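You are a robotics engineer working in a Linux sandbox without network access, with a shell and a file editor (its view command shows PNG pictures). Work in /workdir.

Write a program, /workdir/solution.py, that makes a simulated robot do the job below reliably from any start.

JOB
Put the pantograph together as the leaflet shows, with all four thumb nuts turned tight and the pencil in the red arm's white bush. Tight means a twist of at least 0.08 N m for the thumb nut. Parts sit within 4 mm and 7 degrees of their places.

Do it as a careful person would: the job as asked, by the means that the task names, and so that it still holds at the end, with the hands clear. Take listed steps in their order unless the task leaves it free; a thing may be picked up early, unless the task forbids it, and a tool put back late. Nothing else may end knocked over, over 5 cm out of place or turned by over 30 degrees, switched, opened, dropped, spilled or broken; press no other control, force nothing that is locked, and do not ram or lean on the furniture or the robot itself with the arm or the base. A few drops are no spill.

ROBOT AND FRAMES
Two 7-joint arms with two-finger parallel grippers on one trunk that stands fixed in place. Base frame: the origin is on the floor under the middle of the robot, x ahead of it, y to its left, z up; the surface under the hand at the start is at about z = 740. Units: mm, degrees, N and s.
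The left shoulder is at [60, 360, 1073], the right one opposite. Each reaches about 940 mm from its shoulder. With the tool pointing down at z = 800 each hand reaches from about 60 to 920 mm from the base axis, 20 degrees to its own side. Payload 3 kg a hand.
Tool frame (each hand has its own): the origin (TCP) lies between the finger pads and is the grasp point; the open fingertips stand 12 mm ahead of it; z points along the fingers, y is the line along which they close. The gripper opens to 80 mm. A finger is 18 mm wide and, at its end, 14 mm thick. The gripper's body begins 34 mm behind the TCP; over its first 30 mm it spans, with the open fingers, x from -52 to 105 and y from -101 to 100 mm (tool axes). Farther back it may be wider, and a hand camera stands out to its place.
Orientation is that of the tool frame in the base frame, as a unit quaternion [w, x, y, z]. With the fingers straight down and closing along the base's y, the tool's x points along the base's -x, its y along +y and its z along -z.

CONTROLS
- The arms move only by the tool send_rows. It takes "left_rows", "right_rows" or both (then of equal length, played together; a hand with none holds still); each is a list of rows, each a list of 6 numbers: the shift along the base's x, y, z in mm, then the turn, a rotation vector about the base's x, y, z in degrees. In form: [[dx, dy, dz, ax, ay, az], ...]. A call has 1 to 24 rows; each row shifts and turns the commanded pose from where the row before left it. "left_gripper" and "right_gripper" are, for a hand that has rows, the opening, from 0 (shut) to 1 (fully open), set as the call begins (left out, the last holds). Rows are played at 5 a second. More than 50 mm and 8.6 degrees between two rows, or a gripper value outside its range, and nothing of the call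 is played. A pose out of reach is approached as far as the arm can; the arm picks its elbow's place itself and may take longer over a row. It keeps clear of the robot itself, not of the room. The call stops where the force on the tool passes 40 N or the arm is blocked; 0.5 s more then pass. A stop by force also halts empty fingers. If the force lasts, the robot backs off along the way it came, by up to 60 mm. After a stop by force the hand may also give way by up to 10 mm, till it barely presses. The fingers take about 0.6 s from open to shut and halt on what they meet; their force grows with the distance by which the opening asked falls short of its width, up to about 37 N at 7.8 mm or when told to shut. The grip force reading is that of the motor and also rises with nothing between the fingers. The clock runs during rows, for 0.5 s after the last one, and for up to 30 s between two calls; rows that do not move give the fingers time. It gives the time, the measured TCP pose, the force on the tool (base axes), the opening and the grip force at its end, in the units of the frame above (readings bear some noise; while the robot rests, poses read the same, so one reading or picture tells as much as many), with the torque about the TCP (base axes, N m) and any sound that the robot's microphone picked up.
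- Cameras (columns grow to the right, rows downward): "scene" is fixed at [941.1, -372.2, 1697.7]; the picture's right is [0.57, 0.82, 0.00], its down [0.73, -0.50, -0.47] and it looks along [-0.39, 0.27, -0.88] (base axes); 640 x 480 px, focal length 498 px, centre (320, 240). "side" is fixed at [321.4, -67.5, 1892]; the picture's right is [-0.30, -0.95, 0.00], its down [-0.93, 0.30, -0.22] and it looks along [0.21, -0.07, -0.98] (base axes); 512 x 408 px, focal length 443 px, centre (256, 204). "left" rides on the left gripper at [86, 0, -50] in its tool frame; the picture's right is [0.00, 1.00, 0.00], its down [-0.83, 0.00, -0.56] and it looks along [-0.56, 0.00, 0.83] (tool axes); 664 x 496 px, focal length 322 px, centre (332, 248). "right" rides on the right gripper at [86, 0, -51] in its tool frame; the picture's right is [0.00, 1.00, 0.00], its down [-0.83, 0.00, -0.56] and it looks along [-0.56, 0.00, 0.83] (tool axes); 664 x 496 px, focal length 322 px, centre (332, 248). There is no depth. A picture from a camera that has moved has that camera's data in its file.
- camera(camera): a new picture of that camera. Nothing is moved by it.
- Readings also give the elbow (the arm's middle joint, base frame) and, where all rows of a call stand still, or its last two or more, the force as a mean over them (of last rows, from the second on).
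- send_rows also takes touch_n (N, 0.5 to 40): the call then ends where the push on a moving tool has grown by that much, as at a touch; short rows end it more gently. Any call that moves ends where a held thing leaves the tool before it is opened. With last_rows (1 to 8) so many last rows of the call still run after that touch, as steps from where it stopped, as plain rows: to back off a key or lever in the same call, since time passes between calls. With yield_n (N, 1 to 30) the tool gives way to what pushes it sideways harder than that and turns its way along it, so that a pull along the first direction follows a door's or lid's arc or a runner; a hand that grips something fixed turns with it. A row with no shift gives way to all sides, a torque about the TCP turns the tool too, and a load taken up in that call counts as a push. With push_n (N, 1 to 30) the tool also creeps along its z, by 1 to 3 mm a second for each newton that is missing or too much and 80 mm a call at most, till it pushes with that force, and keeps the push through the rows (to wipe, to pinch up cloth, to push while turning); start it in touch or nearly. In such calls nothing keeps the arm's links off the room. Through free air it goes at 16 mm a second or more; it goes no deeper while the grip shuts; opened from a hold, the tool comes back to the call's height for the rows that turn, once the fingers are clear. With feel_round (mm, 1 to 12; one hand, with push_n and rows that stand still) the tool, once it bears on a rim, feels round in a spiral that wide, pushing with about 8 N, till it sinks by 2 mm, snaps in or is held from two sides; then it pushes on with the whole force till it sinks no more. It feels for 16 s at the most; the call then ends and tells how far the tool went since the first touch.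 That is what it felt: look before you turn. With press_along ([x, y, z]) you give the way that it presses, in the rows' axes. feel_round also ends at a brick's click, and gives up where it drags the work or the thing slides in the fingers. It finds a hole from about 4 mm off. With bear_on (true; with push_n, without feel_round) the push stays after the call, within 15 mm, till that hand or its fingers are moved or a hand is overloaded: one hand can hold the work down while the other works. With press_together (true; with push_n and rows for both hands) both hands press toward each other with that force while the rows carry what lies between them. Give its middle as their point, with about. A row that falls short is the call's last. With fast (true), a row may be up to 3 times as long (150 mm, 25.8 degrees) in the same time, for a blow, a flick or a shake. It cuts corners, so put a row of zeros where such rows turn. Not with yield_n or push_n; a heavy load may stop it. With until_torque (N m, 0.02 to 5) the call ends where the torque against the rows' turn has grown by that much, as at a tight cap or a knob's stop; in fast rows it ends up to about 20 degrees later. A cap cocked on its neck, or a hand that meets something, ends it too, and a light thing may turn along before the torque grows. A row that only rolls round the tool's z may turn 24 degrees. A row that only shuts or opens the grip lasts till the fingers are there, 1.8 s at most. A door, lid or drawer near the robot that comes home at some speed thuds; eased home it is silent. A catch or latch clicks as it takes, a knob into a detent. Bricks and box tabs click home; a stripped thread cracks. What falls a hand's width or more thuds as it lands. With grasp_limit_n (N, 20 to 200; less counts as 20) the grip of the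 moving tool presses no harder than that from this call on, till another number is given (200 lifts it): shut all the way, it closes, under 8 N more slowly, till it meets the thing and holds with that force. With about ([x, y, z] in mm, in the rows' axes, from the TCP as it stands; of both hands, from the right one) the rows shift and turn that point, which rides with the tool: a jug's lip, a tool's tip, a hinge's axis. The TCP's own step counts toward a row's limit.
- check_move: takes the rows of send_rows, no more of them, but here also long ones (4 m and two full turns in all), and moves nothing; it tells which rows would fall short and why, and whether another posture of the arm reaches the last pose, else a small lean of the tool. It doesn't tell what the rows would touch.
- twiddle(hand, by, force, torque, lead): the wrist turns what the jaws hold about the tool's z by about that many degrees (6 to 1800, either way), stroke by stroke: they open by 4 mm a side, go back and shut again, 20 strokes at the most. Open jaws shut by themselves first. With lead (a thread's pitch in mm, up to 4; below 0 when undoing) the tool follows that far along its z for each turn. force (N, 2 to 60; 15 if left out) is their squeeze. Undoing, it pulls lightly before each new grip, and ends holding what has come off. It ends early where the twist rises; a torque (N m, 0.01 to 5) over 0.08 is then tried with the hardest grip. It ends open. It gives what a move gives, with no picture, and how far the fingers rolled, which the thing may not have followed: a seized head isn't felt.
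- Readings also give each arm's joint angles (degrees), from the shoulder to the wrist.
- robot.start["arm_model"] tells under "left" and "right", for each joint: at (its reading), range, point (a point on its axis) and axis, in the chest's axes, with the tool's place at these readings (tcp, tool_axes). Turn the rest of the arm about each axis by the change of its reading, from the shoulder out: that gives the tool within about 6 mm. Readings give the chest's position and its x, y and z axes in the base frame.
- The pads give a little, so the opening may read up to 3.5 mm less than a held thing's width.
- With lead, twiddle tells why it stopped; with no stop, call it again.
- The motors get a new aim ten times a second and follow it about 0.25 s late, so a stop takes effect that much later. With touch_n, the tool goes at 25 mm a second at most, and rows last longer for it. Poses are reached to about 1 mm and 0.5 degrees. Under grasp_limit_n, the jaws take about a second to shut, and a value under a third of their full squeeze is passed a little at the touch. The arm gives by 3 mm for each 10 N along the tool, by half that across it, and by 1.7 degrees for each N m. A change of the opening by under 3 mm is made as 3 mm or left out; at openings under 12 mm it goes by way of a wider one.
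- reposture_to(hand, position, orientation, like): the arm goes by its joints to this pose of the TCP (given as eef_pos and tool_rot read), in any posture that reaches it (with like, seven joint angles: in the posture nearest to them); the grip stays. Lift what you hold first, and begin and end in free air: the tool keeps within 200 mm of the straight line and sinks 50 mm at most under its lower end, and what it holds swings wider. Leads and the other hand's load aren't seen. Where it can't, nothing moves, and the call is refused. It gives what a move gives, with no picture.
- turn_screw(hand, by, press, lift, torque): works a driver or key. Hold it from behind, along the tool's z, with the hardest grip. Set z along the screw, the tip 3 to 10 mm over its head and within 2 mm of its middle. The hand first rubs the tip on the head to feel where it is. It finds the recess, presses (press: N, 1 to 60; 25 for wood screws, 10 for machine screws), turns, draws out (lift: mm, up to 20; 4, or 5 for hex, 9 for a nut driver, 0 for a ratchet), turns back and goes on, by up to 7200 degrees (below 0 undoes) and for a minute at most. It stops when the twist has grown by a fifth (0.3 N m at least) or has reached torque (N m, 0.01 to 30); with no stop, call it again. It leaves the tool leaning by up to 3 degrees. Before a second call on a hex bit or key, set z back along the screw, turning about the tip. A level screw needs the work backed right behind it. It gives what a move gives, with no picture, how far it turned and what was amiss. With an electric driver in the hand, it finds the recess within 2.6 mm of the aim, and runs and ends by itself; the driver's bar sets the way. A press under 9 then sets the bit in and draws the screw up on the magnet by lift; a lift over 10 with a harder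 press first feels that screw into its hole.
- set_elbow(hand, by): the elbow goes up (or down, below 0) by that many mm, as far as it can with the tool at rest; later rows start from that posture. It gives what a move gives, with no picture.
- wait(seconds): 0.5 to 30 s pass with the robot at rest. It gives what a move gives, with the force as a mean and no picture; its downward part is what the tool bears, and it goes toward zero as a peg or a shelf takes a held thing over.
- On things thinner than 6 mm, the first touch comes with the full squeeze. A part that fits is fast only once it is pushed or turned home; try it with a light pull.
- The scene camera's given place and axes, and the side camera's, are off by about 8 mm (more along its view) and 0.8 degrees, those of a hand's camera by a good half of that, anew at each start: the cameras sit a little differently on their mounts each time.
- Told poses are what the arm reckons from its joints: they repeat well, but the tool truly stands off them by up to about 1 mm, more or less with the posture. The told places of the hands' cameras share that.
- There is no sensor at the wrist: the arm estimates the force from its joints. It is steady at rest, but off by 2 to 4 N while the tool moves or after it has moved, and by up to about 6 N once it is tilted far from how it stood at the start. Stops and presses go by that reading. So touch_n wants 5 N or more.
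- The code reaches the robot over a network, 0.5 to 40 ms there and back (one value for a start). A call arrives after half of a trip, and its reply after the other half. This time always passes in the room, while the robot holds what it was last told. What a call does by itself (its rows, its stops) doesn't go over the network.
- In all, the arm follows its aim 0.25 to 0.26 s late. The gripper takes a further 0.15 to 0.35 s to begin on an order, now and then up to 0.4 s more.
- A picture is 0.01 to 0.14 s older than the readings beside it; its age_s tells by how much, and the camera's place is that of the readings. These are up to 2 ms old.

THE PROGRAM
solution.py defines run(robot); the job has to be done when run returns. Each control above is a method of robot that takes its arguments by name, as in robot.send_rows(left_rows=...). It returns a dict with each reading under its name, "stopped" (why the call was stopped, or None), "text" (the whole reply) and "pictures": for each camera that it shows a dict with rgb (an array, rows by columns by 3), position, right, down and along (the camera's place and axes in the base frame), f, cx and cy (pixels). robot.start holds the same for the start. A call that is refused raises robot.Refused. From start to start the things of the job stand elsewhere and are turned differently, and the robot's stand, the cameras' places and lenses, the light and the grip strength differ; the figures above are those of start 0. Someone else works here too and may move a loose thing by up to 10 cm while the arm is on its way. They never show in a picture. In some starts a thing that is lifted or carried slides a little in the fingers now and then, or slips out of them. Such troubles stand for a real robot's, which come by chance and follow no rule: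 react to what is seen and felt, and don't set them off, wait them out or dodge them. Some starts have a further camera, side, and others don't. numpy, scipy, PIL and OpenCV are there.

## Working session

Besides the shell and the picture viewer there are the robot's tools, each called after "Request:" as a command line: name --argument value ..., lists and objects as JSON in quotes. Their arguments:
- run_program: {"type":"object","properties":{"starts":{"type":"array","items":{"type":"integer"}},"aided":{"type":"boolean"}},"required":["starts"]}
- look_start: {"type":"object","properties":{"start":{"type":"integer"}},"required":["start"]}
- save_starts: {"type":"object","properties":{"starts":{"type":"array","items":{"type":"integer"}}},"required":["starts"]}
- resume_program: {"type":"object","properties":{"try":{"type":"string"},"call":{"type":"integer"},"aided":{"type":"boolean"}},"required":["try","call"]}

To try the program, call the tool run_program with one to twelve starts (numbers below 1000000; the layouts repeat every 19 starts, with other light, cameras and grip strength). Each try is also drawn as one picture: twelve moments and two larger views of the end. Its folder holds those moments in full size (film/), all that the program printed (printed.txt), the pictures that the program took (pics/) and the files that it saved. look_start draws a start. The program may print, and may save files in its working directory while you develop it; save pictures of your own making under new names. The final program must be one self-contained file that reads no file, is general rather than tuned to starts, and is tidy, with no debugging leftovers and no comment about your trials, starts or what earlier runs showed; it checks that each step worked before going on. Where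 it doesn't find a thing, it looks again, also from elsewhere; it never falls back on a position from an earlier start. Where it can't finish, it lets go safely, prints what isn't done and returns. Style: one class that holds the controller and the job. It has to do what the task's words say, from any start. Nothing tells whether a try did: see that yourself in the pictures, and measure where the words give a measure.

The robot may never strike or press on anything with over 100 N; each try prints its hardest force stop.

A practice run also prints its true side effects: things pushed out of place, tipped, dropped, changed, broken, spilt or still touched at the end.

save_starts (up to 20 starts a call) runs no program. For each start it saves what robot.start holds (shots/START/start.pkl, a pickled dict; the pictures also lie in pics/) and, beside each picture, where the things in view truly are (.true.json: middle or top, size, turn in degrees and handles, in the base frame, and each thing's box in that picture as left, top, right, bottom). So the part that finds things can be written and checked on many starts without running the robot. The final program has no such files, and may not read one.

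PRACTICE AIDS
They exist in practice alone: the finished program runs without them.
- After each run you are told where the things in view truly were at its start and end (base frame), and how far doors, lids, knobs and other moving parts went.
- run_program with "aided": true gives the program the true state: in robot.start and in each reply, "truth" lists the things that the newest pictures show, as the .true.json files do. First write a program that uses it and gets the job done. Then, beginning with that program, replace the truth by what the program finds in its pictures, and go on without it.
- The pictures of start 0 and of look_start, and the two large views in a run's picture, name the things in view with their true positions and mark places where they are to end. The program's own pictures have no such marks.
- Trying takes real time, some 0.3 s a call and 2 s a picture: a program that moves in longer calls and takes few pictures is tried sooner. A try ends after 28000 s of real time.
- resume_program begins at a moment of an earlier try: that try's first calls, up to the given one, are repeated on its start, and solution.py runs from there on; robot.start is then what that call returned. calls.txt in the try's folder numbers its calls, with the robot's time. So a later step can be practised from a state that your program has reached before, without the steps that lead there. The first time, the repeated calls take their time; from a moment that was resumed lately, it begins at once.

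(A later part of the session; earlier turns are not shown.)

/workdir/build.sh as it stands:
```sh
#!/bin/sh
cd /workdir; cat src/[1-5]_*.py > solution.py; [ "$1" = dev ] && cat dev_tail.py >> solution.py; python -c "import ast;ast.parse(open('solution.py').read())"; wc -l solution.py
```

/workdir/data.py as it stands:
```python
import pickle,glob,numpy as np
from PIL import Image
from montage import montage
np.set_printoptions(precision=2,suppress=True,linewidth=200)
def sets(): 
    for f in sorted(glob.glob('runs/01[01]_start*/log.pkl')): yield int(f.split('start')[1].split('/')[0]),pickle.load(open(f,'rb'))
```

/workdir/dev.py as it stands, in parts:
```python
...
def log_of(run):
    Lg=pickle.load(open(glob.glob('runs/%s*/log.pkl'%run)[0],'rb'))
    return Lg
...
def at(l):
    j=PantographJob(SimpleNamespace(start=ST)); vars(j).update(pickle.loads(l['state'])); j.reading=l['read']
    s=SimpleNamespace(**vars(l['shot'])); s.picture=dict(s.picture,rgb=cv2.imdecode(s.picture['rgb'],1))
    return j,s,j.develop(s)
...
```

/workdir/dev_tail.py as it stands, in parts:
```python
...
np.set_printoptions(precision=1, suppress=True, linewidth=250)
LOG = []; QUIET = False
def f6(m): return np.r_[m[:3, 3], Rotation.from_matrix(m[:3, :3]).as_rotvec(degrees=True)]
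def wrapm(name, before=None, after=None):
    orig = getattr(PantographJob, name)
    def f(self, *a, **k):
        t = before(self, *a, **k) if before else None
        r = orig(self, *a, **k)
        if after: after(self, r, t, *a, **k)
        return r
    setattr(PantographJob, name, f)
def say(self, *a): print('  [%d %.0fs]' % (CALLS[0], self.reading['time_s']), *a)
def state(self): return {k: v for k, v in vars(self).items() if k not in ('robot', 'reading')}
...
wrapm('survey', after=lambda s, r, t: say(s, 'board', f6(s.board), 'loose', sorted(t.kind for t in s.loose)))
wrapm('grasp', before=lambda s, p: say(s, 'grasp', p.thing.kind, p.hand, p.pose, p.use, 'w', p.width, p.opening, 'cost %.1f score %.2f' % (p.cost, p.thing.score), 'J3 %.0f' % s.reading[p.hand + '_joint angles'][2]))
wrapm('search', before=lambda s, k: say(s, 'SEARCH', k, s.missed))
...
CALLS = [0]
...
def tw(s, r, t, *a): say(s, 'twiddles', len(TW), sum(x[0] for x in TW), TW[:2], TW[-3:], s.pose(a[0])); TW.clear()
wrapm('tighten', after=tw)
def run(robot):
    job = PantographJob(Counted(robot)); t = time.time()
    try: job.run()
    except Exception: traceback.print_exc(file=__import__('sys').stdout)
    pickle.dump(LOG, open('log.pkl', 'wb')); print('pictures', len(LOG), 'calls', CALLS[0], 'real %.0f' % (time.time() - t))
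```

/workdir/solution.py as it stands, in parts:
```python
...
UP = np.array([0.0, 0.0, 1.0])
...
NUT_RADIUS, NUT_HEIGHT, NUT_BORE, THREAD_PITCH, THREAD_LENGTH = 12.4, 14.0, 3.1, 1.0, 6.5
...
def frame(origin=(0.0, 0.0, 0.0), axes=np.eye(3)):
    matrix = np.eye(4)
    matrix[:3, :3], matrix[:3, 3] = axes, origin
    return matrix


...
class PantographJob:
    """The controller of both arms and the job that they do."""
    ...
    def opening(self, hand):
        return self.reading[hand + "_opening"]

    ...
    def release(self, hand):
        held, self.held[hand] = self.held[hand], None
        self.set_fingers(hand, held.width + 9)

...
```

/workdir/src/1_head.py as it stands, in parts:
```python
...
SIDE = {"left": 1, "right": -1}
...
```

```bash
cd /workdir && python - <<'E'
p='dev_tail.py'; s=open(p).read()
def rep(a,b):
    global s
    assert a in s,a
    s=s.replace(a,b)
rep("def say(self, *a): print('  [%d %.0fs]' % (CALLS[0], self.reading['time_s']), *a)",
"""TXT = open('log.txt', 'w'); real_print = print
def print(*a, **k):
    real_print('[%d]' % CALLS[0], *a, file=TXT, flush=True)
    if not str(a[0]).startswith(('Done', ' ')): real_print('[%d]' % CALLS[0], *a)
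def say(self, *a): print('  %.0fs' % self.reading['time_s'], *a)""")
rep("wrapm('grasp', before=lambda s, p: say(s, 'grasp', p.thing.kind, p.hand, p.pose, p.use, 'w', p.width, p.opening, 'cost %.1f score %.2f' % (p.cost, p.thing.score), 'J3 %.0f' % s.reading[p.hand + '_joint angles'][2]))",
"""wrapm('descend', before=lambda s, p, o: say(s, 'grasp', p.thing.kind, p.hand, p.pose, p.use, 'w', getattr(p, 'width', None) or p.shift, p.opening, 'cost %.1f score %.2f' % (p.cost, getattr(p.thing, 'score', 0)), 'J3 %.0f' % s.reading[p.hand + '_joint angles'][2]))
wrapm('close_on', after=lambda s, r, t, hand, *a: say(s, 'closed', s.opening(hand), s.reading[hand + '_grip_force']))
wrapm('set_down', before=lambda s, hand: say(s, 'set down', hand))""")
rep("except Exception: traceback.print_exc(file=__import__('sys').stdout)","except Exception: print(traceback.format_exc()[-900:])")
rep("wrapm('tighten', after=tw)","""wrapm('tighten', after=tw)
if FAST:
    PantographJob.tighten = lambda s, hand: s.release(hand)
    iip0 = PantographJob.is_in_place
    PantographJob.is_in_place = lambda s, hand, kind, seat: iip0(s, hand, kind, frame(THREAD_LENGTH * UP * (kind == 'nut')) @ seat)""")
rep("LOG = []; QUIET = False","LOG = []")
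open(p,'w').write(s)
open('build.sh','w').write('''#!/bin/sh
cd /workdir; cat src/[1-5]_*.py > solution.py
[ "$1" = dev ] && { echo "FAST = False" >> solution.py; cat dev_tail.py >> solution.py; }
[ "$1" = fast ] && { echo "FAST = True" >> solution.py; cat dev_tail.py >> solution.py; }
[ -n "$2" ] && cat $2 >> solution.py
python -c "import ast;ast.parse(open('solution.py').read())"; wc -l solution.py
''')
E
./build.sh fast; python -m pyflakes solution.py 2>/dev/null | head
```

```text
1401 solution.py
```

Request:
run_program --starts '[38,40,42,43,44,45,46,48,49,53,54,55]'

```text
start 38: the program ran to its end; ended at 151 s after 91 calls; force stops 0; side effects: none; picture: runs/014_start38/film.png
truly, at the start (base frame, mm): joint stud middle [747.0, -437.0, 763.0], turned -176.0 degrees; joint stud middle [628.0, -220.0, 763.0], turned -92.0 degrees; joint stud middle [475.0, -250.0, 763.0], turned -24.0 degrees; joint stud middle [383.0, -255.0, 763.0], turned -25.0 degrees; long plain arm middle [531.0, 375.0, 758.0], turned -1.0 degrees; short arm middle [531.0, 331.0, 758.0], turned -1.0 degrees; short arm middle [530.0, 243.0, 758.0], turned -1.0 degrees; long red arm middle [530.0, 287.0, 758.0], turned -1.0 degrees; weighted pencil middle [698.0, -79.0, 748.0], turned -153.0 degrees; thumb nut middle [417.0, -407.0, 747.0], turned 141.0 degrees; thumb nut middle [480.0, -430.0, 747.0], turned 163.0 degrees; thumb nut middle [524.0, -328.0, 747.0], turned -147.0 degrees; thumb nut middle [695.0, -278.0, 747.0], turned -57.0 degrees; stud holder middle [613.0, -345.0, 756.0], turned -90.0 degrees; arm rest middle [530.0, 309.0, 747.0], turned -91.0 degrees; leaflet middle [869.0, -76.0, 873.0], turned -91.0 degrees
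truly, at the end (base frame, mm): joint stud middle [660.0, -20.0, 768.0], turned -180.0 degrees; joint stud middle [628.0, -220.0, 763.0], turned -92.0 degrees; joint stud middle [586.0, -95.0, 768.0], turned 0.0 degrees; joint stud middle [586.0, 55.0, 768.0], turned 0.0 degrees; long plain arm middle [531.0, 375.0, 758.0], turned -1.0 degrees; short arm middle [531.0, 331.0, 758.0], turned -1.0 degrees; short arm middle [530.0, 243.0, 758.0], turned -1.0 degrees; long red arm middle [530.0, 287.0, 758.0], turned -1.0 degrees; weighted pencil middle [698.0, -79.0, 748.0], turned -153.0 degrees; thumb nut middle [417.0, -407.0, 747.0], turned 141.0 degrees; thumb nut middle [480.0, -430.0, 747.0], turned 163.0 degrees; thumb nut middle [524.0, -328.0, 747.0], turned -147.0 degrees; thumb nut middle [695.0, -278.0, 747.0], turned -57.0 degrees; stud holder middle [613.0, -345.0, 756.0], turned -90.0 degrees; leaflet middle [869.0, -76.0, 873.0], turned -91.0 degrees; arm rest middle [530.0, 309.0, 747.0], turned -91.0 degrees
[91] pictures 23 calls 91 real 230

start 40: the program ran to its end; ended at 71 s after 31 calls; force stops 0; side effects: none; picture: runs/014_start40/film.png
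truly, at the start (base frame, mm): joint stud middle [464.0, -41.0, 763.0], turned 106.0 degrees; joint stud middle [757.0, -95.0, 763.0], turned 32.0 degrees; joint stud middle [868.0, -244.0, 763.0], turned 122.0 degrees; joint stud middle [656.0, -295.0, 763.0], turned -100.0 degrees; long plain arm middle [720.0, 516.0, 758.0], turned -22.0 degrees; short arm middle [704.0, 475.0, 758.0], turned -22.0 degrees; short arm middle [671.0, 393.0, 758.0], turned -22.0 degrees; long red arm middle [687.0, 434.0, 758.0], turned -22.0 degrees; weighted pencil middle [657.0, -103.0, 748.0], turned -66.0 degrees; thumb nut middle [577.0, -314.0, 747.0], turned -155.0 degrees; thumb nut middle [482.0, -213.0, 747.0], turned 48.0 degrees; thumb nut middle [528.0, -111.0, 747.0], turned 174.0 degrees; thumb nut middle [604.0, -168.0, 747.0], turned 180.0 degrees; stud holder middle [713.0, -195.0, 756.0], turned -90.0 degrees
truly, at the end (base frame, mm): joint stud middle [464.0, -41.0, 763.0], turned 106.0 degrees; joint stud middle [757.0, -95.0, 763.0], turned 32.0 degrees; joint stud middle [868.0, -244.0, 763.0], turned 122.0 degrees; joint stud middle [656.0, -295.0, 763.0], turned -100.0 degrees; long plain arm middle [720.0, 516.0, 758.0], turned -22.0 degrees; short arm middle [704.0, 475.0, 758.0], turned -22.0 degrees; short arm middle [671.0, 393.0, 758.0], turned -22.0 degrees; long red arm middle [687.0, 434.0, 758.0], turned -22.0 degrees; weighted pencil middle [657.0, -103.0, 748.0], turned -66.0 degrees; thumb nut middle [577.0, -314.0, 747.0], turned -155.0 degrees; thumb nut middle [482.0, -213.0, 747.0], turned 48.0 degrees; thumb nut middle [528.0, -111.0, 747.0], turned 174.0 degrees; thumb nut middle [604.0, -168.0, 747.0], turned 180.0 degrees; stud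 holder middle [713.0, -195.0, 756.0], turned -90.0 degrees
[31] pictures 14 calls 31 real 137

start 42: the program ran to its end; ended at 836 s after 498 calls; force stops 1, the hardest at 40 N; side effects: none; picture: runs/014_start42/film.png
truly, at the start (base frame, mm): joint stud middle [488.0, -318.0, 763.0], turned 16.0 degrees; joint stud middle [583.0, -479.0, 763.0], turned -60.0 degrees; joint stud middle [458.0, -451.0, 763.0], turned 26.0 degrees; joint stud middle [342.0, -352.0, 763.0], turned -87.0 degrees; long plain arm middle [578.0, 367.0, 758.0], turned -22.0 degrees; short arm middle [561.0, 327.0, 758.0], turned -22.0 degrees; short arm middle [527.0, 245.0, 758.0], turned -22.0 degrees; long red arm middle [544.0, 286.0, 758.0], turned -22.0 degrees; weighted pencil middle [512.0, -224.0, 748.0], turned -122.0 degrees; thumb nut middle [411.0, -367.0, 747.0], turned -88.0 degrees; thumb nut middle [415.0, -290.0, 747.0], turned 96.0 degrees; thumb nut middle [344.0, -436.0, 747.0], turned -75.0 degrees; thumb nut middle [392.0, -238.0, 747.0], turned 74.0 degrees; leaflet middle [772.0, -66.0, 873.0], turned -86.0 degrees; stud holder middle [563.0, -345.0, 756.0], turned -90.0 degrees; arm rest middle [552.0, 306.0, 747.0], turned -112.0 degrees
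truly, at the end (base frame, mm): joint stud middle [610.0, -20.0, 768.0], turned 0.0 degrees; joint stud middle [537.0, -95.0, 768.0], turned -90.0 degrees; joint stud middle [537.0, 55.0, 768.0], turned 0.0 degrees; joint stud middle [463.0, -20.0, 768.0], turned -90.0 degrees; long plain arm middle [536.0, 55.0, 770.0], turned -45.0 degrees; short arm middle [500.0, 18.0, 777.0], turned -135.0 degrees; short arm middle [500.0, -57.0, 769.0], turned -45.0 degrees; long red arm middle [537.0, -95.0, 777.0], turned -134.0 degrees; weighted pencil middle [396.0, -112.0, 762.0], turned 15.0 degrees; thumb nut middle [537.0, 55.0, 793.0], turned -14.0 degrees; thumb nut middle [610.0, -20.0, 793.0], turned 156.0 degrees; thumb nut middle [463.0, -20.0, 793.0], turned -60.0 degrees; thumb nut middle [537.0, -95.0, 793.0], turned 90.0 degrees; stud holder middle [563.0, -345.0, 756.0], turned -90.0 degrees; arm rest middle [552.0, 306.0, 747.0], turned -112.0 degrees
[260] the thumb nut on the near stud: the right hand does not reach the nut
[268] the thumb nut on the near stud: the right hand does not reach the nut
[277] the thumb nut on the near stud: the right hand does not reach the nut
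[333] the pencil in the bush: the right hand did not get to its goal
[351] the pencil in the bush: the right hand did not get to its goal
[374] the pencil in the bush: the right hand did not get to its goal
[390] the pencil in the bush: the right hand found no clear way
[411] the pencil in the bush: the right hand was stopped on its way
[440] the pencil in the bush: the right hand did not get to its goal
[468] the pencil in the bush: the right hand found no clear way
[492] the pencil in the bush: the right hand found no clear way
[498] Not done: the pencil in the bush
[498] pictures 67 calls 498 real 993

start 43: the program ran to its end; ended at 792 s after 429 calls; force stops 0; side effects: none; picture: runs/014_start43/film.png
truly, at the start (base frame, mm): joint stud middle [468.0, -428.0, 763.0], turned -3.0 degrees; joint stud middle [466.0, -226.0, 763.0], turned -17.0 degrees; joint stud middle [315.0, -222.0, 763.0], turned 114.0 degrees; joint stud middle [554.0, -434.0, 763.0], turned 95.0 degrees; long plain arm middle [430.0, 446.0, 758.0], turned 28.0 degrees; short arm middle [451.0, 408.0, 758.0], turned 28.0 degrees; short arm middle [493.0, 330.0, 758.0], turned 28.0 degrees; long red arm middle [472.0, 369.0, 758.0], turned 28.0 degrees; weighted pencil middle [647.0, -102.0, 748.0], turned -18.0 degrees; thumb nut middle [367.0, -285.0, 747.0], turned -92.0 degrees; thumb nut middle [508.0, -184.0, 747.0], turned 179.0 degrees; thumb nut middle [409.0, -237.0, 747.0], turned -9.0 degrees; thumb nut middle [369.0, -358.0, 747.0], turned -107.0 degrees; leaflet middle [805.0, 76.0, 873.0], turned -82.0 degrees; stud holder middle [563.0, -295.0, 756.0], turned -90.0 degrees
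truly, at the end (base frame, mm): joint stud middle [610.0, 30.0, 768.0], turned 1.0 degrees; joint stud middle [537.0, -45.0, 768.0], turned 0.0 degrees; joint stud middle [463.0, 30.0, 768.0], turned 90.0 degrees; joint stud middle [536.0, 105.0, 768.0], turned 90.0 degrees; long plain arm middle [537.0, 105.0, 770.0], turned -45.0 degrees; short arm middle [500.0, -7.0, 769.0], turned -46.0 degrees; short arm middle [500.0, 67.0, 777.0], turned 46.0 degrees; long red arm middle [537.0, -45.0, 777.0], turned -134.0 degrees; weighted pencil middle [463.0, -120.0, 784.0], turned 11.0 degrees; thumb nut middle [536.0, 105.0, 793.0], turned -18.0 degrees; thumb nut middle [537.0, -45.0, 793.0], turned 179.0 degrees; thumb nut middle [610.0, 30.0, 793.0], turned 65.0 degrees; thumb nut middle [463.0, 30.0, 793.0], turned -32.0 degrees; arm rest middle [461.0, 388.0, 747.0], turned -62.0 degrees; stud holder middle [563.0, -295.0, 756.0], turned -90.0 degrees
[293] the pencil in the bush: the right hand found no clear way
[303] the pencil in the bush: the right hand found no clear way
[314] the pencil in the bush: the right hand found no clear way
[324] the pencil in the bush: the right hand found no clear way
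[369] the pencil in the bush: no pencil was seen clearly
[389] the pencil in the bush: the right hand found no clear way
[429] pictures 74 calls 429 real 919

start 44: the program ran to its end; ended at 574 s after 348 calls; force stops 0; side effects: none; picture: runs/014_start44/film.png
truly, at the start (base frame, mm): joint stud middle [801.0, -18.0, 763.0], turned -18.0 degrees; joint stud middle [529.0, -231.0, 763.0], turned -133.0 degrees; joint stud middle [472.0, -298.0, 763.0], turned -56.0 degrees; joint stud middle [594.0, -226.0, 763.0], turned -20.0 degrees; long plain arm middle [551.0, 384.0, 758.0], turned -10.0 degrees; short arm middle [544.0, 341.0, 758.0], turned -10.0 degrees; short arm middle [528.0, 254.0, 758.0], turned -10.0 degrees; long red arm middle [536.0, 298.0, 758.0], turned -10.0 degrees; weighted pencil middle [755.0, -346.0, 748.0], turned 145.0 degrees; thumb nut middle [455.0, -203.0, 747.0], turned -57.0 degrees; thumb nut middle [670.0, -447.0, 747.0], turned -79.0 degrees; thumb nut middle [547.0, -273.0, 747.0], turned 160.0 degrees; thumb nut middle [509.0, -352.0, 747.0], turned -7.0 degrees; arm rest middle [540.0, 319.0, 747.0], turned -100.0 degrees; stud holder middle [689.0, -335.0, 756.0], turned -91.0 degrees
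truly, at the end (base frame, mm): joint stud middle [613.0, -20.0, 768.0], turned 0.0 degrees; joint stud middle [687.0, -95.0, 768.0], turned -90.0 degrees; joint stud middle [760.0, -20.0, 768.0], turned -90.0 degrees; joint stud middle [686.0, 55.0, 768.0], turned 0.0 degrees; long plain arm middle [687.0, 55.0, 770.0], turned -46.0 degrees; short arm middle [651.0, 18.0, 777.0], turned -134.0 degrees; short arm middle [650.0, -58.0, 769.0], turned -46.0 degrees; long red arm middle [687.0, -95.0, 777.0], turned -134.0 degrees; weighted pencil middle [614.0, -171.0, 784.0], turned -170.0 degrees; thumb nut middle [686.0, 55.0, 793.0], turned -58.0 degrees; thumb nut middle [613.0, -20.0, 793.0], turned -19.0 degrees; thumb nut middle [687.0, -95.0, 793.0], turned -141.0 degrees; thumb nut middle [760.0, -20.0, 793.0], turned 27.0 degrees; arm rest middle [540.0, 319.0, 747.0], turned -100.0 degrees; stud holder middle [689.0, -335.0, 756.0], turned -91.0 degrees
[108] the stud in the near pocket: the stud slipped out of the fingers
[109] the stud in the near pocket: no stud can be gripped
[348] pictures 58 calls 348 real 767

start 45: the program ran to its end; ended at 2476 s after 1065 calls; force stops 0; side effects: none; picture: runs/014_start45/film.png
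truly, at the start (base frame, mm): joint stud middle [697.0, -105.0, 763.0], turned 116.0 degrees; joint stud middle [378.0, -97.0, 763.0], turned 53.0 degrees; joint stud middle [702.0, -319.0, 763.0], turned -173.0 degrees; joint stud middle [464.0, -218.0, 763.0], turned -76.0 degrees; long plain arm middle [565.0, 514.0, 758.0], turned -2.0 degrees; short arm middle [564.0, 470.0, 758.0], turned -2.0 degrees; short arm middle [560.0, 382.0, 758.0], turned -2.0 degrees; long red arm middle [562.0, 426.0, 758.0], turned -2.0 degrees; weighted pencil middle [575.0, -366.0, 748.0], turned -179.0 degrees; thumb nut middle [523.0, -185.0, 747.0], turned 141.0 degrees; thumb nut middle [514.0, -112.0, 747.0], turned -42.0 degrees; thumb nut middle [693.0, -6.0, 747.0], turned 14.0 degrees; thumb nut middle [450.0, -106.0, 747.0], turned 60.0 degrees; stud holder middle [613.0, -195.0, 756.0], turned -90.0 degrees; arm rest middle [563.0, 448.0, 747.0], turned -92.0 degrees; leaflet middle [826.0, 123.0, 873.0], turned -91.0 degrees
truly, at the end (base frame, mm): joint stud middle [513.0, 130.0, 768.0], turned 90.0 degrees; joint stud middle [660.0, 130.0, 768.0], turned 90.0 degrees; joint stud middle [586.0, 55.0, 768.0], turned 180.0 degrees; joint stud middle [586.0, 205.0, 768.0], turned -90.0 degrees; long plain arm middle [587.0, 205.0, 770.0], turned -45.0 degrees; short arm middle [550.0, 166.0, 777.0], turned 45.0 degrees; short arm middle [549.0, 92.0, 769.0], turned -46.0 degrees; long red arm middle [587.0, 55.0, 777.0], turned -135.0 degrees; weighted pencil middle [575.0, -366.0, 748.0], turned -179.0 degrees; thumb nut middle [523.0, -185.0, 747.0], turned 141.0 degrees; thumb nut middle [514.0, -112.0, 747.0], turned -42.0 degrees; thumb nut middle [693.0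, -6.0, 747.0], turned 14.0 degrees; thumb nut middle [450.0, -106.0, 747.0], turned 60.0 degrees; arm rest middle [563.0, 448.0, 747.0], turned -92.0 degrees; stud holder middle [613.0, -195.0, 756.0], turned -90.0 degrees
[197] the upper short arm: the short arm is not seen in its place
[321] the upper short arm: no short arm was found
[444] the upper short arm: no short arm was found
[568] the upper short arm: no short arm was found
[692] the upper short arm: no short arm was found
[817] the upper short arm: no short arm was found
[941] the upper short arm: no short arm was found
[1064] the upper short arm: no short arm was found
[1065] Not done: the upper short arm
[1065] Not done: the thumb nut on the far stud
[1065] Not done: the thumb nut on the left stud
[1065] Not done: the thumb nut on the right stud
[1065] Not done: the thumb nut on the near stud
[1065] Not done: the pencil in the bush
[1065] pictures 373 calls 1065 real 2845

start 46: the program ran to its end; ended at 721 s after 418 calls; force stops 0; side effects: none; picture: runs/014_start46/film.png
truly, at the start (base frame, mm): joint stud middle [689.0, -402.0, 763.0], turned 90.0 degrees; joint stud middle [487.0, -170.0, 763.0], turned 104.0 degrees; joint stud middle [622.0, -277.0, 763.0], turned 42.0 degrees; joint stud middle [619.0, -156.0, 748.0], turned 23.0 degrees; long plain arm middle [532.0, 435.0, 758.0], turned -5.0 degrees; short arm middle [529.0, 391.0, 758.0], turned -5.0 degrees; short arm middle [522.0, 304.0, 758.0], turned -5.0 degrees; long red arm middle [525.0, 347.0, 758.0], turned -5.0 degrees; weighted pencil middle [724.0, -146.0, 748.0], turned -80.0 degrees; thumb nut middle [538.0, -269.0, 747.0], turned -73.0 degrees; thumb nut middle [845.0, -359.0, 747.0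], turned -18.0 degrees; thumb nut middle [575.0, -174.0, 747.0], turned -24.0 degrees; thumb nut middle [918.0, -215.0, 747.0], turned 71.0 degrees; stud holder middle [713.0, -245.0, 756.0], turned -90.0 degrees; leaflet middle [927.0, 120.0, 873.0], turned -74.0 degrees; arm rest middle [527.0, 369.0, 747.0], turned -95.0 degrees
truly, at the end (base frame, mm): joint stud middle [686.0, 5.0, 768.0], turned 90.0 degrees; joint stud middle [760.0, 81.0, 768.0], turned 90.0 degrees; joint stud middle [613.0, 80.0, 768.0], turned 0.0 degrees; joint stud middle [687.0, 155.0, 768.0], turned -90.0 degrees; long plain arm middle [687.0, 155.0, 770.0], turned -45.0 degrees; short arm middle [650.0, 43.0, 769.0], turned -46.0 degrees; short arm middle [650.0, 117.0, 777.0], turned 46.0 degrees; long red arm middle [687.0, 5.0, 777.0], turned -134.0 degrees; weighted pencil middle [613.0, -70.0, 784.0], turned -7.0 degrees; thumb nut middle [687.0, 155.0, 793.0], turned -73.0 degrees; thumb nut middle [686.0, 5.0, 793.0], turned 32.0 degrees; thumb nut middle [760.0, 81.0, 793.0], turned -38.0 degrees; thumb nut middle [613.0, 80.0, 793.0], turned 71.0 degrees; arm rest middle [527.0, 369.0, 747.0], turned -95.0 degrees
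[68] the stud in the left pocket: the right hand did not get to its goal
[418] pictures 59 calls 418 real 893

start 48: the program ran to its end; ended at 407 s after 212 calls; force stops 0; side effects: pg low is still touched; picture: runs/014_start48/film.png
truly, at the start (base frame, mm): joint stud middle [578.0, -112.0, 763.0], turned 152.0 degrees; joint stud middle [822.0, -178.0, 763.0], turned 28.0 degrees; joint stud middle [467.0, -140.0, 763.0], turned 107.0 degrees; joint stud middle [715.0, -91.0, 763.0], turned -156.0 degrees; long plain arm middle [486.0, 479.0, 758.0], turned -9.0 degrees; short arm middle [479.0, 436.0, 758.0], turned -9.0 degrees; short arm middle [465.0, 349.0, 758.0], turned -9.0 degrees; long red arm middle [472.0, 392.0, 758.0], turned -9.0 degrees; weighted pencil middle [525.0, -147.0, 748.0], turned 140.0 degrees; thumb nut middle [422.0, 123.0, 747.0], turned 155.0 degrees; thumb nut middle [528.0, -92.0, 747.0], turned 32.0 degrees; thumb nut middle [729.0, -298.0, 747.0], turned -77.0 degrees; thumb nut middle [514.0, -260.0, 747.0], turned -92.0 degrees; stud holder middle [663.0, -195.0, 756.0], turned -90.0 degrees; arm rest middle [475.0, 414.0, 747.0], turned -99.0 degrees
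truly, at the end (base frame, mm): joint stud middle [637.0, 55.0, 768.0], turned 180.0 degrees; joint stud middle [563.0, 130.0, 768.0], turned 0.0 degrees; joint stud middle [710.0, 130.0, 768.0], turned 180.0 degrees; joint stud middle [636.0, 205.0, 768.0], turned 90.0 degrees; long plain arm middle [637.0, 206.0, 770.0], turned -46.0 degrees; short arm middle [601.0, 94.0, 838.0], turned -46.0 degrees; short arm middle [465.0, 349.0, 758.0], turned -9.0 degrees; long red arm middle [472.0, 392.0, 758.0], turned -9.0 degrees; weighted pencil middle [525.0, -147.0, 748.0], turned 140.0 degrees; thumb nut middle [422.0, 123.0, 747.0], turned 155.0 degrees; thumb nut middle [528.0, -92.0, 747.0], turned 32.0 degrees; thumb nut middle [729.0, -298.0, 747.0], turned -77.0 degrees; thumb nut middle [514.0, -260.0, 747.0], turned -92.0 degrees; leaflet middle [847.0, 88.0, 873.0], turned -92.0 degrees; stud holder middle [663.0, -195.0, 756.0], turned -90.0 degrees; arm rest middle [475.0, 414.0, 747.0], turned -99.0 degrees
[58] the stud in the left pocket: the stud slipped out of the fingers
[211] the lower short arm: the short arm did not go into its place
[212] the lower short arm: the short arm can't be set down
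[212] the lower short arm: the short arm can't be set down
[212] the lower short arm: the short arm can't be set down
[212] the lower short arm: the short arm can't be set down
[212] the lower short arm: the short arm can't be set down
[212] the lower short arm: the short arm can't be set down
[212] the lower short arm: the short arm can't be set down
[212] Traceback (most recent call last):
  File "solution.py", line 1399, in run
    try: job.run()
         ~~~~~~~^^
  File "solution.py", line 1322, in run
    self.recover()
    ~~~~~~~~~~~~^^
  File "solution.py", line 1304, in recover
    self.set_down(hand)
    ~~~~~~~~~~~~~^^^^^^
  File "solution.py", line 1343, in f
    r = orig(self, *a, **k)
  File "solution.py", line 1214, in set_down
    require(cost < np.inf, f"the {held.kind} can't be set down")
    ~~~~~~~^^^^^^^^^^^^^^^^^^^^^^^^^^^^^^^^^^^^^^^^^^^^^^^^^^^^^
  File "solution.py", line 229, in require
    raise RuntimeError(trouble)
RuntimeError: the short arm can't be set down

[212] pictures 35 calls 212 real 543

start 49: the program ran to its end; ended at 509 s after 313 calls; force stops 0; side effects: none; picture: runs/014_start49/film.png
truly, at the start (base frame, mm): joint stud middle [450.0, -126.0, 763.0], turned 61.0 degrees; joint stud middle [396.0, -177.0, 763.0], turned -115.0 degrees; joint stud middle [323.0, 11.0, 763.0], turned 52.0 degrees; joint stud middle [447.0, -362.0, 763.0], turned -81.0 degrees; long plain arm middle [455.0, 512.0, 758.0], turned -34.0 degrees; short arm middle [431.0, 475.0, 758.0], turned -34.0 degrees; short arm middle [381.0, 402.0, 758.0], turned -34.0 degrees; long red arm middle [406.0, 439.0, 758.0], turned -34.0 degrees; weighted pencil middle [491.0, -94.0, 748.0], turned -87.0 degrees; thumb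 nut middle [460.0, -263.0, 747.0], turned -83.0 degrees; thumb nut middle [568.0, -90.0, 747.0], turned -121.0 degrees; thumb nut middle [311.0, 52.0, 747.0], turned 96.0 degrees; thumb nut middle [675.0, -34.0, 747.0], turned -37.0 degrees; stud holder middle [563.0, -195.0, 756.0], turned -90.0 degrees; leaflet middle [808.0, 234.0, 873.0], turned -99.0 degrees; arm rest middle [418.0, 457.0, 747.0], turned -124.0 degrees
truly, at the end (base frame, mm): joint stud middle [537.0, 205.0, 768.0], turned 90.0 degrees; joint stud middle [610.0, 130.0, 768.0], turned -90.0 degrees; joint stud middle [463.0, 130.0, 768.0], turned 90.0 degrees; joint stud middle [536.0, 55.0, 768.0], turned -90.0 degrees; long plain arm middle [537.0, 204.0, 770.0], turned -45.0 degrees; short arm middle [500.0, 92.0, 769.0], turned -46.0 degrees; short arm middle [501.0, 167.0, 777.0], turned -134.0 degrees; long red arm middle [536.0, 55.0, 777.0], turned -134.0 degrees; weighted pencil middle [463.0, -20.0, 784.0], turned -83.0 degrees; thumb nut middle [536.0, 55.0, 793.0], turned -8.0 degrees; thumb nut middle [537.0, 205.0, 793.0], turned -117.0 degrees; thumb nut middle [610.0, 130.0, 793.0], turned 95.0 degrees; thumb nut middle [463.0, 130.0, 793.0], turned 37.0 degrees; arm rest middle [418.0, 457.0, 747.0], turned -124.0 degrees; stud holder middle [563.0, -195.0, 756.0], turned -90.0 degrees
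[313] pictures 54 calls 313 real 677

start 53: the program ran to its end; ended at 45 s after 28 calls; force stops 0; side effects: none; picture: runs/014_start53/film.png
truly, at the start (base frame, mm): joint stud middle [403.0, -239.0, 763.0], turned 85.0 degrees; joint stud middle [463.0, -261.0, 763.0], turned -161.0 degrees; joint stud middle [482.0, -494.0, 763.0], turned -21.0 degrees; joint stud middle [530.0, -242.0, 763.0], turned -107.0 degrees; long plain arm middle [631.0, 331.0, 758.0], turned -24.0 degrees; short arm middle [613.0, 290.0, 758.0], turned -24.0 degrees; short arm middle [578.0, 210.0, 758.0], turned -24.0 degrees; long red arm middle [595.0, 250.0, 758.0], turned -24.0 degrees; weighted pencil middle [330.0, -283.0, 748.0], turned 0.0 degrees; thumb nut middle [324.0, -413.0, 747.0], turned 108.0 degrees; thumb nut middle [353.0, -353.0, 747.0], turned 135.0 degrees; thumb nut middle [735.0, -376.0, 747.0], turned -95.0 degrees; thumb nut middle [445.0, -389.0, 747.0], turned -171.0 degrees; leaflet middle [755.0, -100.0, 873.0], turned -99.0 degrees; stud holder middle [563.0, -345.0, 756.0], turned -90.0 degrees
truly, at the end (base frame, mm): joint stud middle [403.0, -239.0, 763.0], turned 85.0 degrees; joint stud middle [463.0, -261.0, 763.0], turned -161.0 degrees; joint stud middle [482.0, -494.0, 763.0], turned -21.0 degrees; joint stud middle [530.0, -242.0, 763.0], turned -107.0 degrees; long plain arm middle [631.0, 331.0, 758.0], turned -24.0 degrees; short arm middle [613.0, 290.0, 758.0], turned -24.0 degrees; short arm middle [578.0, 210.0, 758.0], turned -24.0 degrees; long red arm middle [595.0, 250.0, 758.0], turned -24.0 degrees; weighted pencil middle [330.0, -283.0, 748.0], turned 0.0 degrees; thumb nut middle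 [324.0, -413.0, 747.0], turned 108.0 degrees; thumb nut middle [353.0, -353.0, 747.0], turned 135.0 degrees; thumb nut middle [735.0, -376.0, 747.0], turned -95.0 degrees; thumb nut middle [445.0, -389.0, 747.0], turned -171.0 degrees; leaflet middle [755.0, -100.0, 873.0], turned -99.0 degrees; arm rest middle [604.0, 270.0, 747.0], turned -114.0 degrees; stud holder middle [563.0, -345.0, 756.0], turned -90.0 degrees
[28] Traceback (most recent call last):
  File "solution.py", line 1399, in run
    try: job.run()
         ~~~~~~~^^
  File "solution.py", line 1318, in run
    self.survey()
    ~~~~~~~~~~~^^
  File "solution.py", line 1343, in f
    r = orig(self, *a, **k)
  File "solution.py", line 882, in survey
    self.take_stock(view, self.small_things(view))
                          ~~~~~~~~~~~~~~~~~^^^^^^
  File "solution.py", line 817, in small_things
    if thing.score > LEAST_SCORE[thing.kind] and shown_part(view, SHAPES[thing.kind], thing.place) > 0.93])
                                 ^^^^^^^^^^
AttributeError: 'types.SimpleNamespace' object has no attribute 'kind'

[28] pictures 13 calls 28 real 88

start 54: the program ran to its end; ended at 549 s after 341 calls; force stops 0; side effects: none; picture: runs/014_start54/film.png
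truly, at the start (base frame, mm): joint stud middle [763.0, -50.0, 763.0], turned 47.0 degrees; joint stud middle [784.0, -131.0, 763.0], turned -77.0 degrees; joint stud middle [490.0, -113.0, 763.0], turned 44.0 degrees; joint stud middle [709.0, -54.0, 763.0], turned 140.0 degrees; long plain arm middle [435.0, 522.0, 758.0], turned -2.0 degrees; short arm middle [433.0, 478.0, 758.0], turned -2.0 degrees; short arm middle [430.0, 390.0, 758.0], turned -2.0 degrees; long red arm middle [431.0, 434.0, 758.0], turned -2.0 degrees; weighted pencil middle [355.0, -229.0, 748.0], turned 34.0 degrees; thumb nut middle [420.0, -219.0, 747.0], turned -36.0 degrees; thumb nut middle [525.0, -364.0, 747.0], turned -38.0 degrees; thumb nut middle [419.0, -162.0, 747.0], turned -44.0 degrees; thumb nut middle [522.0, -237.0, 747.0], turned 106.0 degrees; leaflet middle [853.0, 212.0, 873.0], turned -95.0 degrees; stud holder middle [613.0, -195.0, 756.0], turned -90.0 degrees; arm rest middle [432.0, 456.0, 747.0], turned -92.0 degrees
truly, at the end (base frame, mm): joint stud middle [513.0, 130.0, 768.0], turned 90.0 degrees; joint stud middle [587.0, 55.0, 768.0], turned -90.0 degrees; joint stud middle [660.0, 130.0, 768.0], turned 0.0 degrees; joint stud middle [586.0, 205.0, 768.0], turned 90.0 degrees; long plain arm middle [586.0, 206.0, 770.0], turned -45.0 degrees; short arm middle [550.0, 167.0, 777.0], turned 46.0 degrees; short arm middle [549.0, 92.0, 769.0], turned -46.0 degrees; long red arm middle [587.0, 55.0, 777.0], turned -134.0 degrees; weighted pencil middle [514.0, -19.0, 784.0], turned 12.0 degrees; thumb nut middle [586.0, 205.0, 793.0], turned -36.0 degrees; thumb nut middle [513.0, 130.0, 793.0], turned 57.0 degrees; thumb nut middle [660.0, 130.0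, 793.0], turned -43.0 degrees; thumb nut middle [587.0, 55.0, 793.0], turned -179.0 degrees; arm rest middle [432.0, 456.0, 747.0], turned -92.0 degrees; stud holder middle [613.0, -195.0, 756.0], turned -90.0 degrees
[264] the thumb nut on the near stud: the fingers did not close on the nut
[306] the pencil in the bush: the right hand did not get to its goal
[341] pictures 57 calls 341 real 727

start 55: the program ran to its end; ended at 759 s after 442 calls; force stops 0; side effects: none; picture: runs/014_start55/film.png
truly, at the start (base frame, mm): joint stud middle [450.0, -298.0, 763.0], turned 42.0 degrees; joint stud middle [376.0, -160.0, 763.0], turned 20.0 degrees; joint stud middle [512.0, -28.0, 763.0], turned -120.0 degrees; joint stud middle [593.0, 179.0, 763.0], turned -86.0 degrees; long plain arm middle [424.0, 545.0, 758.0], turned 32.0 degrees; short arm middle [448.0, 508.0, 758.0], turned 32.0 degrees; short arm middle [494.0, 433.0, 758.0], turned 32.0 degrees; long red arm middle [471.0, 471.0, 758.0], turned 32.0 degrees; weighted pencil middle [421.0, -99.0, 748.0], turned 55.0 degrees; thumb nut middle [593.0, -41.0, 747.0], turned 30.0 degrees; thumb nut middle [273.0, -172.0, 747.0], turned -138.0 degrees; thumb nut middle [317.0, -113.0, 747.0], turned -88.0 degrees; thumb nut middle [354.0, -63.0, 747.0], turned -150.0 degrees; stud holder middle [513.0, -145.0, 756.0], turned -90.0 degrees; leaflet middle [761.0, 179.0, 873.0], turned -82.0 degrees; arm rest middle [459.0, 489.0, 747.0], turned -58.0 degrees
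truly, at the end (base frame, mm): joint stud middle [486.0, 255.0, 768.0], turned -179.0 degrees; joint stud middle [560.0, 180.0, 768.0], turned 90.0 degrees; joint stud middle [413.0, 180.0, 768.0], turned -90.0 degrees; joint stud middle [487.0, 105.0, 768.0], turned -90.0 degrees; long plain arm middle [486.0, 256.0, 770.0], turned -46.0 degrees; short arm middle [450.0, 217.0, 777.0], turned 46.0 degrees; short arm middle [450.0, 143.0, 769.0], turned -46.0 degrees; long red arm middle [487.0, 105.0, 777.0], turned -134.0 degrees; weighted pencil middle [415.0, 30.0, 784.0], turned 15.0 degrees; thumb nut middle [560.0, 180.0, 793.0], turned 33.0 degrees; thumb nut middle [413.0, 180.0, 793.0], turned -139.0 degrees; thumb nut middle [487.0, 105.0, 793.0], turned 1.0 degrees; thumb nut middle [486.0, 255.0, 793.0], turned -148.0 degrees; arm rest middle [459.0, 489.0, 747.0], turned -58.0 degrees; stud holder middle [513.0, -145.0, 756.0], turned -90.0 degrees
[96] the stud in the left pocket: the stud did not go into its place
[163] the stud in the near pocket: the stud can't be put in its place from this grip
[206] the stud in the near pocket: the stud did not go into its place
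[390] the pencil in the bush: the right hand did not get to its goal
[442] pictures 67 calls 442 real 1000
```

```bash
cd /workdir
tail -12 runs/014_start38/log.txt | cut -c1-200; tail -8 runs/014_start40/log.txt| cut -c1-200; echo; awk -F'[][]' '$2>=250 && $2<=440' runs/014_start42/log.txt | cut -c1-210 | grep -v "board off"
```

```text
    plan = self.approach(goal)
  File "solution.py", line 1092, in approach
    fresh, looked = self.inspect(plan.hand, plan.thing), plan.hand
                    ~~~~~~~~~~~~^^^^^^^^^^^^^^^^^^^^^^^
  File "solution.py", line 918, in inspect
    found = self.small_things(view)
  File "solution.py", line 817, in small_things
    if thing.score > LEAST_SCORE[thing.kind] and shown_part(view, SHAPES[thing.kind], thing.place) > 0.93])
                                 ^^^^^^^^^^
AttributeError: 'types.SimpleNamespace' object has no attribute 'kind'

[91] pictures 23 calls 91 real 230
  File "solution.py", line 918, in inspect
    found = self.small_things(view)
  File "solution.py", line 817, in small_things
    if thing.score > LEAST_SCORE[thing.kind] and shown_part(view, SHAPES[thing.kind], thing.place) > 0.93])
                                 ^^^^^^^^^^
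AttributeError: 'types.SimpleNamespace' object has no attribute 'kind'

[31] pictures 14 calls 31 real 137

[252]   400s in place True [-0.2 -0.4 -1.1  0.9 -0.8  0. ] 0.85
[252] Done: the thumb nut on the right stud
[254]    set_elbow [-149.3, 7.1, 124.9, 173.5, -29.2, 11.9, 4.3]
[255]   405s grasp nut right [ 341.9 -435.3  755.3    0.    -0.    -0. ] fit w 24.8 35.8 cost 4.6 score 0.86 J3 125
[260] the thumb nut on the near stud: the right hand does not reach the nut
[263]    set_elbow [-149.1, 7.4, 124.5, 173.6, -29.0, 12.0, -26.0]
[264]   415s grasp nut right [ 341.9 -435.   755.3    0.    -0.    30. ] fit w 24.8 35.8 cost 4.7 score 0.86 J3 124
[268]   418s STOP stopped in row 1 (right hand): the arm was blocked (arm near the robot's body); the commanded pose is now the measured one
[268] the thumb nut on the near stud: the right hand does not reach the nut
[271]    set_elbow [-94.1, 1.7, 74.3, 173.8, -14.8, 5.8, -35.3]
[273]   424s grasp nut right [ 342.2 -434.7  755.3    0.    -0.   -30. ] fit w 24.8 35.8 cost 4.7 score 0.87 J3 112
[277]   428s STOP stopped in row 1 (right hand): the arm was blocked (arm near the robot's body); the commanded pose is now the measured one
[277] the thumb nut on the near stud: the right hand does not reach the nut
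[280]    set_elbow [-104.4, 2.1, 83.8, 173.5, -18.0, 6.7, 27.1]
[282]   434s grasp nut right [ 342.1 -435.4  755.3    0.    -0.    60. ] fit w 24.8 35.8 cost 4.8 score 0.87 J3 105
[287]   441s lowered, left 0.5 [ 0.6  0.6 -0.3  0.3  0. ] F [0.2, 0.1, 1.3] 
[288]   442s closed 23.8 45.2
[291]    set_elbow [-108.8, -25.8, 151.4, 130.2, 24.5, 29.5, -51.7]
[292]   449s grip change [-0.   0.6 -1.  -0.1  0.1  0. ] score 0.65 open 23.8
[298]   456s lowered, left 3.3 [ 0.  -0.7 -0.   0.2  0.1] F [0.3, -0.9, 2.8] stopped in row 7 (right 
[301]   459s in place True [ 0.1 -0.4 -1.6  0.7 -0.3 -0. ] 0.82
[301] Done: the thumb nut on the near stud
[303]    set_elbow [-143.9, -17.7, 161.4, 140.1, 13.7, 23.9, 37.1]
[304]   466s grasp pencil right [ 523.1 -231.5  754.     0.    -0.   -32.6] move w 7.6 18.6 cost 22.3 score 0.56 J3 161
[308]   472s lowered, left 0.9 [ 0.2 -0.4 -0.   0.3 -0.1] F [0.1, -0.5, 0.9] 
[309]   474s closed 6.6 44.9
[310]   475s set down right
[312]    set_elbow [-115.2, -18.2, 158.8, 149.1, 25.4, 15.2, -85.4]
[313]   485s lowered, left 1.5 [-0.3  0.4 -0.1  0.1 -0.2] F [0.7, -0.4, 0.8] stopped in row 17 (right
[317]    set_elbow [-162.2, 36.8, 135.8, 159.5, -31.3, 53.1, 0.2]
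[319]   499s grasp pencil left [ 399.4 -111.8  768.5    0.    -0.   -75.1] upend w 16.0 27.0 cost 5.1 score 0.69 J3 23
[325]   508s lowered, left 0.4 [ 0.2  0.1  0.4 -0.   0.1] F [-0.1, -1.1, 0.0] 
[326]   509s closed 14.7 45.2
[329]    set_elbow [-127.2, 23.1, 145.6, 158.7, 39.6, 34.2, -85.9]
[333] the pencil in the bush: the right hand did not get to its goal
[335]    set_elbow [-161.2, 37.2, 134.8, 159.6, -32.0, 53.2, 0.8]
[335]   522s set down left
[337]   528s lowered, left 2.1 [ 0.2 -0.   0.   0.  -0.2] F [0.3, -1.2, 0.1] stopped in row 18 (left 
[341]   532s grasp pencil left [ 398.4 -114.3  768.5    0.    -0.   -75.5] upend w 16.0 27.0 cost 13.1 score 0.71 J3 23
[343]   536s lowered, left 0.1 [ 0.4 -0.6 -0.3  0.  -0.1] F [-0.1, -1.6, -0.7] 
[344]   538s closed 14.7 44.8
[347]    set_elbow [-96.8, 50.8, 104.3, 159.8, -26.4, 31.1, -38.6]
[351] the pencil in the bush: the right hand did not get to its goal
[353]    set_elbow [-160.4, 37.3, 134.4, 159.4, -33.2, 53.7, 2.1]
[353]   550s set down left
[355]   556s lowered, left 1.9 [-0.3 -0.5  0.2  0.1 -0. ] F [-1.9, -2.3, -1.5] stopped in row 17 (left 
[359]   560s grasp pencil left [ 397.9 -114.7  768.5    0.    -0.   -75.1] upend w 16.0 27.0 cost 21.0 score 0.68 J3 23
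[365]   568s lowered, left -0.9 [ 0.1 -0.9  0.1 -0.1  0. ] F [-0.4, -0.8, -0.5] 
[367]   570s closed 14.7 44.2
[370]    set_elbow [-108.3, 33.1, 122.9, 160.6, 15.0, 28.5, -68.0]
[374] the pencil in the bush: the right hand did not get to its goal
[376]    set_elbow [-160.9, 37.4, 134.8, 159.4, -32.4, 53.7, 1.4]
[376]   583s set down left
[378]   588s lowered, left 1.6 [-0.2  0.1 -0.2 -0.3 -0. ] F [-0.5, -0.7, 1.7] 
[379]   590s STOP stopped in row 1 (left hand): the force on the tool passed its limit at 40 N (the readings are from after the stop); the commanded pose is now the measured one
[382]   592s grasp pencil left [ 397.9 -114.4  768.5    0.    -0.   -75.6] upend w 16.0 27.0 cost 29.0 score 0.68 J3 23
[388]   600s lowered, left -0.7 [ 0.6  0.2  0.  -0.3 -0. ] F [-0.4, -0.8, -0.4] 
[389]   601s closed 14.7 45.1
[390] the pencil in the bush: the right hand found no clear way
[390]   603s set down left
[392]   609s lowered, left 2.1 [-0.1  0.1  0.   0.  -0.2] F [0.0, -1.3, -0.1] stopped in row 18 (left 
[397]    set_elbow [-91.5, -6.6, 130.0, 153.0, 13.4, 23.2, 11.5]
[398]   622s grasp pencil right [ 394.6 -114.8  782.8    0.    -0.    14. ] drag w [-10.9  43.7   0. ] 30 cost 23.5 score 0.68 J3 130
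[400]   626s lowered, left 0.6 [-0.1 -0.2 -0.2 -0.1 -0.1] F [-0.1, -0.8, 0.8] 
[404]    set_elbow [-159.6, 37.9, 133.3, 159.1, -33.5, 54.0, 1.6]
[406]   642s grasp pencil left [389.9 -79.1 768.5   0.   -0.  -75.7] upend w 16.0 27.0 cost 5.2 score 0.71 J3 21
[408]   646s lowered, left 0.4 [ 0.   0.3  0.2 -0.1 -0. ] F [-1.3, -0.9, 0.5] 
[409]   648s closed 14.7 45.2
[411]   652s STOP stopped in row 14 (left hand): the arm was blocked (arm near the other arm); the commanded pose is now the measured one
[411] the pencil in the bush: the right hand was stopped on its way
[413]    set_elbow [-160.3, 38.0, 133.8, 159.4, -33.4, 53.9, 1.6]
[413]   657s set down left
[415]   662s lowered, left 1.6 [ 0.4 -0.4  0.1 -0.2  0.1] F [-0.5, -1.2, -0.7] stopped in row 18 (left 
[420]    set_elbow [-95.3, -6.2, 133.5, 153.0, 11.1, 23.2, 13.3]
[421]   676s grasp pencil right [ 394.6 -115.1  782.8    0.    -0.    14.3] drag w [ 11.1 -43.6  -0. ] 30 cost 23.7 score 0.65 J3 134
[423]   681s lowered, left 0.8 [-0.7 -0.   0.3 -0.2 -0. ] F [1.2, -1.1, 1.4] 
[427]    set_elbow [-162.5, 36.2, 136.3, 159.5, -30.7, 53.0, -0.4]
[429]   696s grasp pencil left [ 407.6 -147.2  768.5    0.    -0.   -75.2] upend w 16.0 27.0 cost 5.4 score 0.73 J3 21
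[432]   702s lowered, left 0.9 [ 0.  -0.4  0.   0.  -0.2] F [0.3, -0.7, 0.3] 
[433]   703s closed 14.7 45.4
[436]    set_elbow [-106.3, 48.7, 110.1, 161.1, -23.8, 35.7, -34.3]
[440] the pencil in the bush: the right hand did not get to its goal
```

```bash
cd /workdir && cat > t8.py <<'E'
from dev import *
for f in sorted(glob.glob('runs/01[34]*/log.pkl')):
    last={}
    for l in pickle.load(open(f,'rb'))[:75]:
        r=l['read']
        for h in SIDE:
            q=np.array(r[h+'_joint angles']); p=np.array(r[h+'_eef_pos']); w,x,y,z=r[h+'_tool_rot']; R=Rotation.from_quat([x,y,z,w]).as_matrix()
            o=p-207*R[:,2]-[60,360*SIDE[h],1073]; bad=abs(q[2])>45
            if (bad!=last.get(h,(False,))[0]) or (norm(o)<325 and not bad and norm(p-last.get(h,(0,0))[1])>5): print(f[5:16],l['call'],h[0],p.round(),'d %.0f'%norm(o),q.round(),'<-',last.get(h,(0,p))[1].round())
            last[h]=(bad,p)
E
python t8.py; python - <<'E'
import pickle
s=pickle.load(open('/workdir/shots/0/start.pkl','rb')); m=s['arm_model']['right']; print(m['range'])
E
```

```text
014_start42 85 r [ 342. -350.  835.] d 284 [-48. -15.  65. 174.  48.  19. -33.] <- [538. -95. 839.]
014_start43 207 r [ 367. -286.  825.] d 318 [ 16.  -2.  -2. 171.  -0.  12.  13.] <- [610.  30. 869.]
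014_start43 244 r [ 369. -357.  826.] d 312 [  0.  -3.   0. 172.   0.  11.   0.] <- [ 380. -499.  980.]
014_start44 327 l [430.  93. 968.] d 392 [  74.  -13.  -46.  152.   66.   32. -119.] <- [380. 500. 981.]
014_start44 327 r [429.  -0. 877.] d 429 [  -7.   18.   48.  139.   90.   22. -138.] <- [ 548. -109.  840.]
014_start44 337 r [ 380. -500.  982.] d 368 [-43. -30.  21. 161.  14.  48. -34.] <- [429.  -0. 877.]
014_start45 249 l [300. 266. 948.] d 300 [ 11. -40.  15. 172.   6.  55. -32.] <- [382. 500. 979.]
014_start45 263 l [301. 486. 948.] d 292 [-15. -40. -10. 174. -21.  50. -58.] <- [381. 500. 978.]
014_start45 270 r [ 310. -198.  951.] d 315 [ 18. -34.  13. 170.  23.  48.  63.] <- [ 530. -192.  948.]
014_start45 276 r [ 300. -414.  947.] d 287 [-30. -43.  17. 174.  20.  58.  20.] <- [ 529. -413.  948.]
014_start45 290 l [312. 198. 952.] d 318 [  6. -36.  26. 168.  32.  52.  56.] <- [382. 500. 979.]
014_start45 296 r [300. -36. 948.] d 446 [  6. -12.  47. 146.  12.  53.  -6.] <- [ 380. -499.  979.]
014_start46 88 l [429.   0. 876.] d 430 [ -13.   20.   54.  139.   89.   19. -138.] <- [547. -10. 838.]
014_start46 108 l [547. -11. 849.] d 613 [ 18.  31.  20. 113. -16.  39.  48.] <- [429.   0. 876.]
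014_start46 344 r [ 379. -502.  980.] d 366 [ 131.   31. -153.  161.   18.   48.  -38.] <- [ 913. -214.  833.]
014_start46 380 r [ 380. -501.  980.] d 367 [  1. -31. -26. 161. -18.  48. -10.] <- [ 740. -143.  824.]
014_start46 392 l [429.   1. 876.] d 428 [ -10.   19.   51.  139.   91.   20. -139.] <- [548. -15. 838.]
014_start46 406 l [380. 499. 980.] d 368 [-26. -28.   2. 161.   2.  47. -26.] <- [429.   1. 876.]
014_start49 294 l [431.   0. 875.] d 432 [  -6.   18.   46.  139.   91.   22. -138.] <- [399.  34. 839.]
014_start49 303 l [382. 500. 981.] d 370 [-39. -28.  17. 160.  11.  48. -32.] <- [431.   0. 875.]
014_start55 342 r [ 316. -114.  825.] d 358 [-17.   5.  56. 163. -17.  14.  56.] <- [ 380. -500.  980.]
014_start55 350 r [486. 105. 820.] d 633 [ 31.  36.  17. 108. -16.  38. -31.] <- [ 316. -114.  825.]
[[-164.0, 164.0], [-99.0, 99.0], [-164.0, 164.0], [6.0, 174.0], [-164.0, 164.0], [-33.0, 179.0], [-209.0, 119.0]]
```

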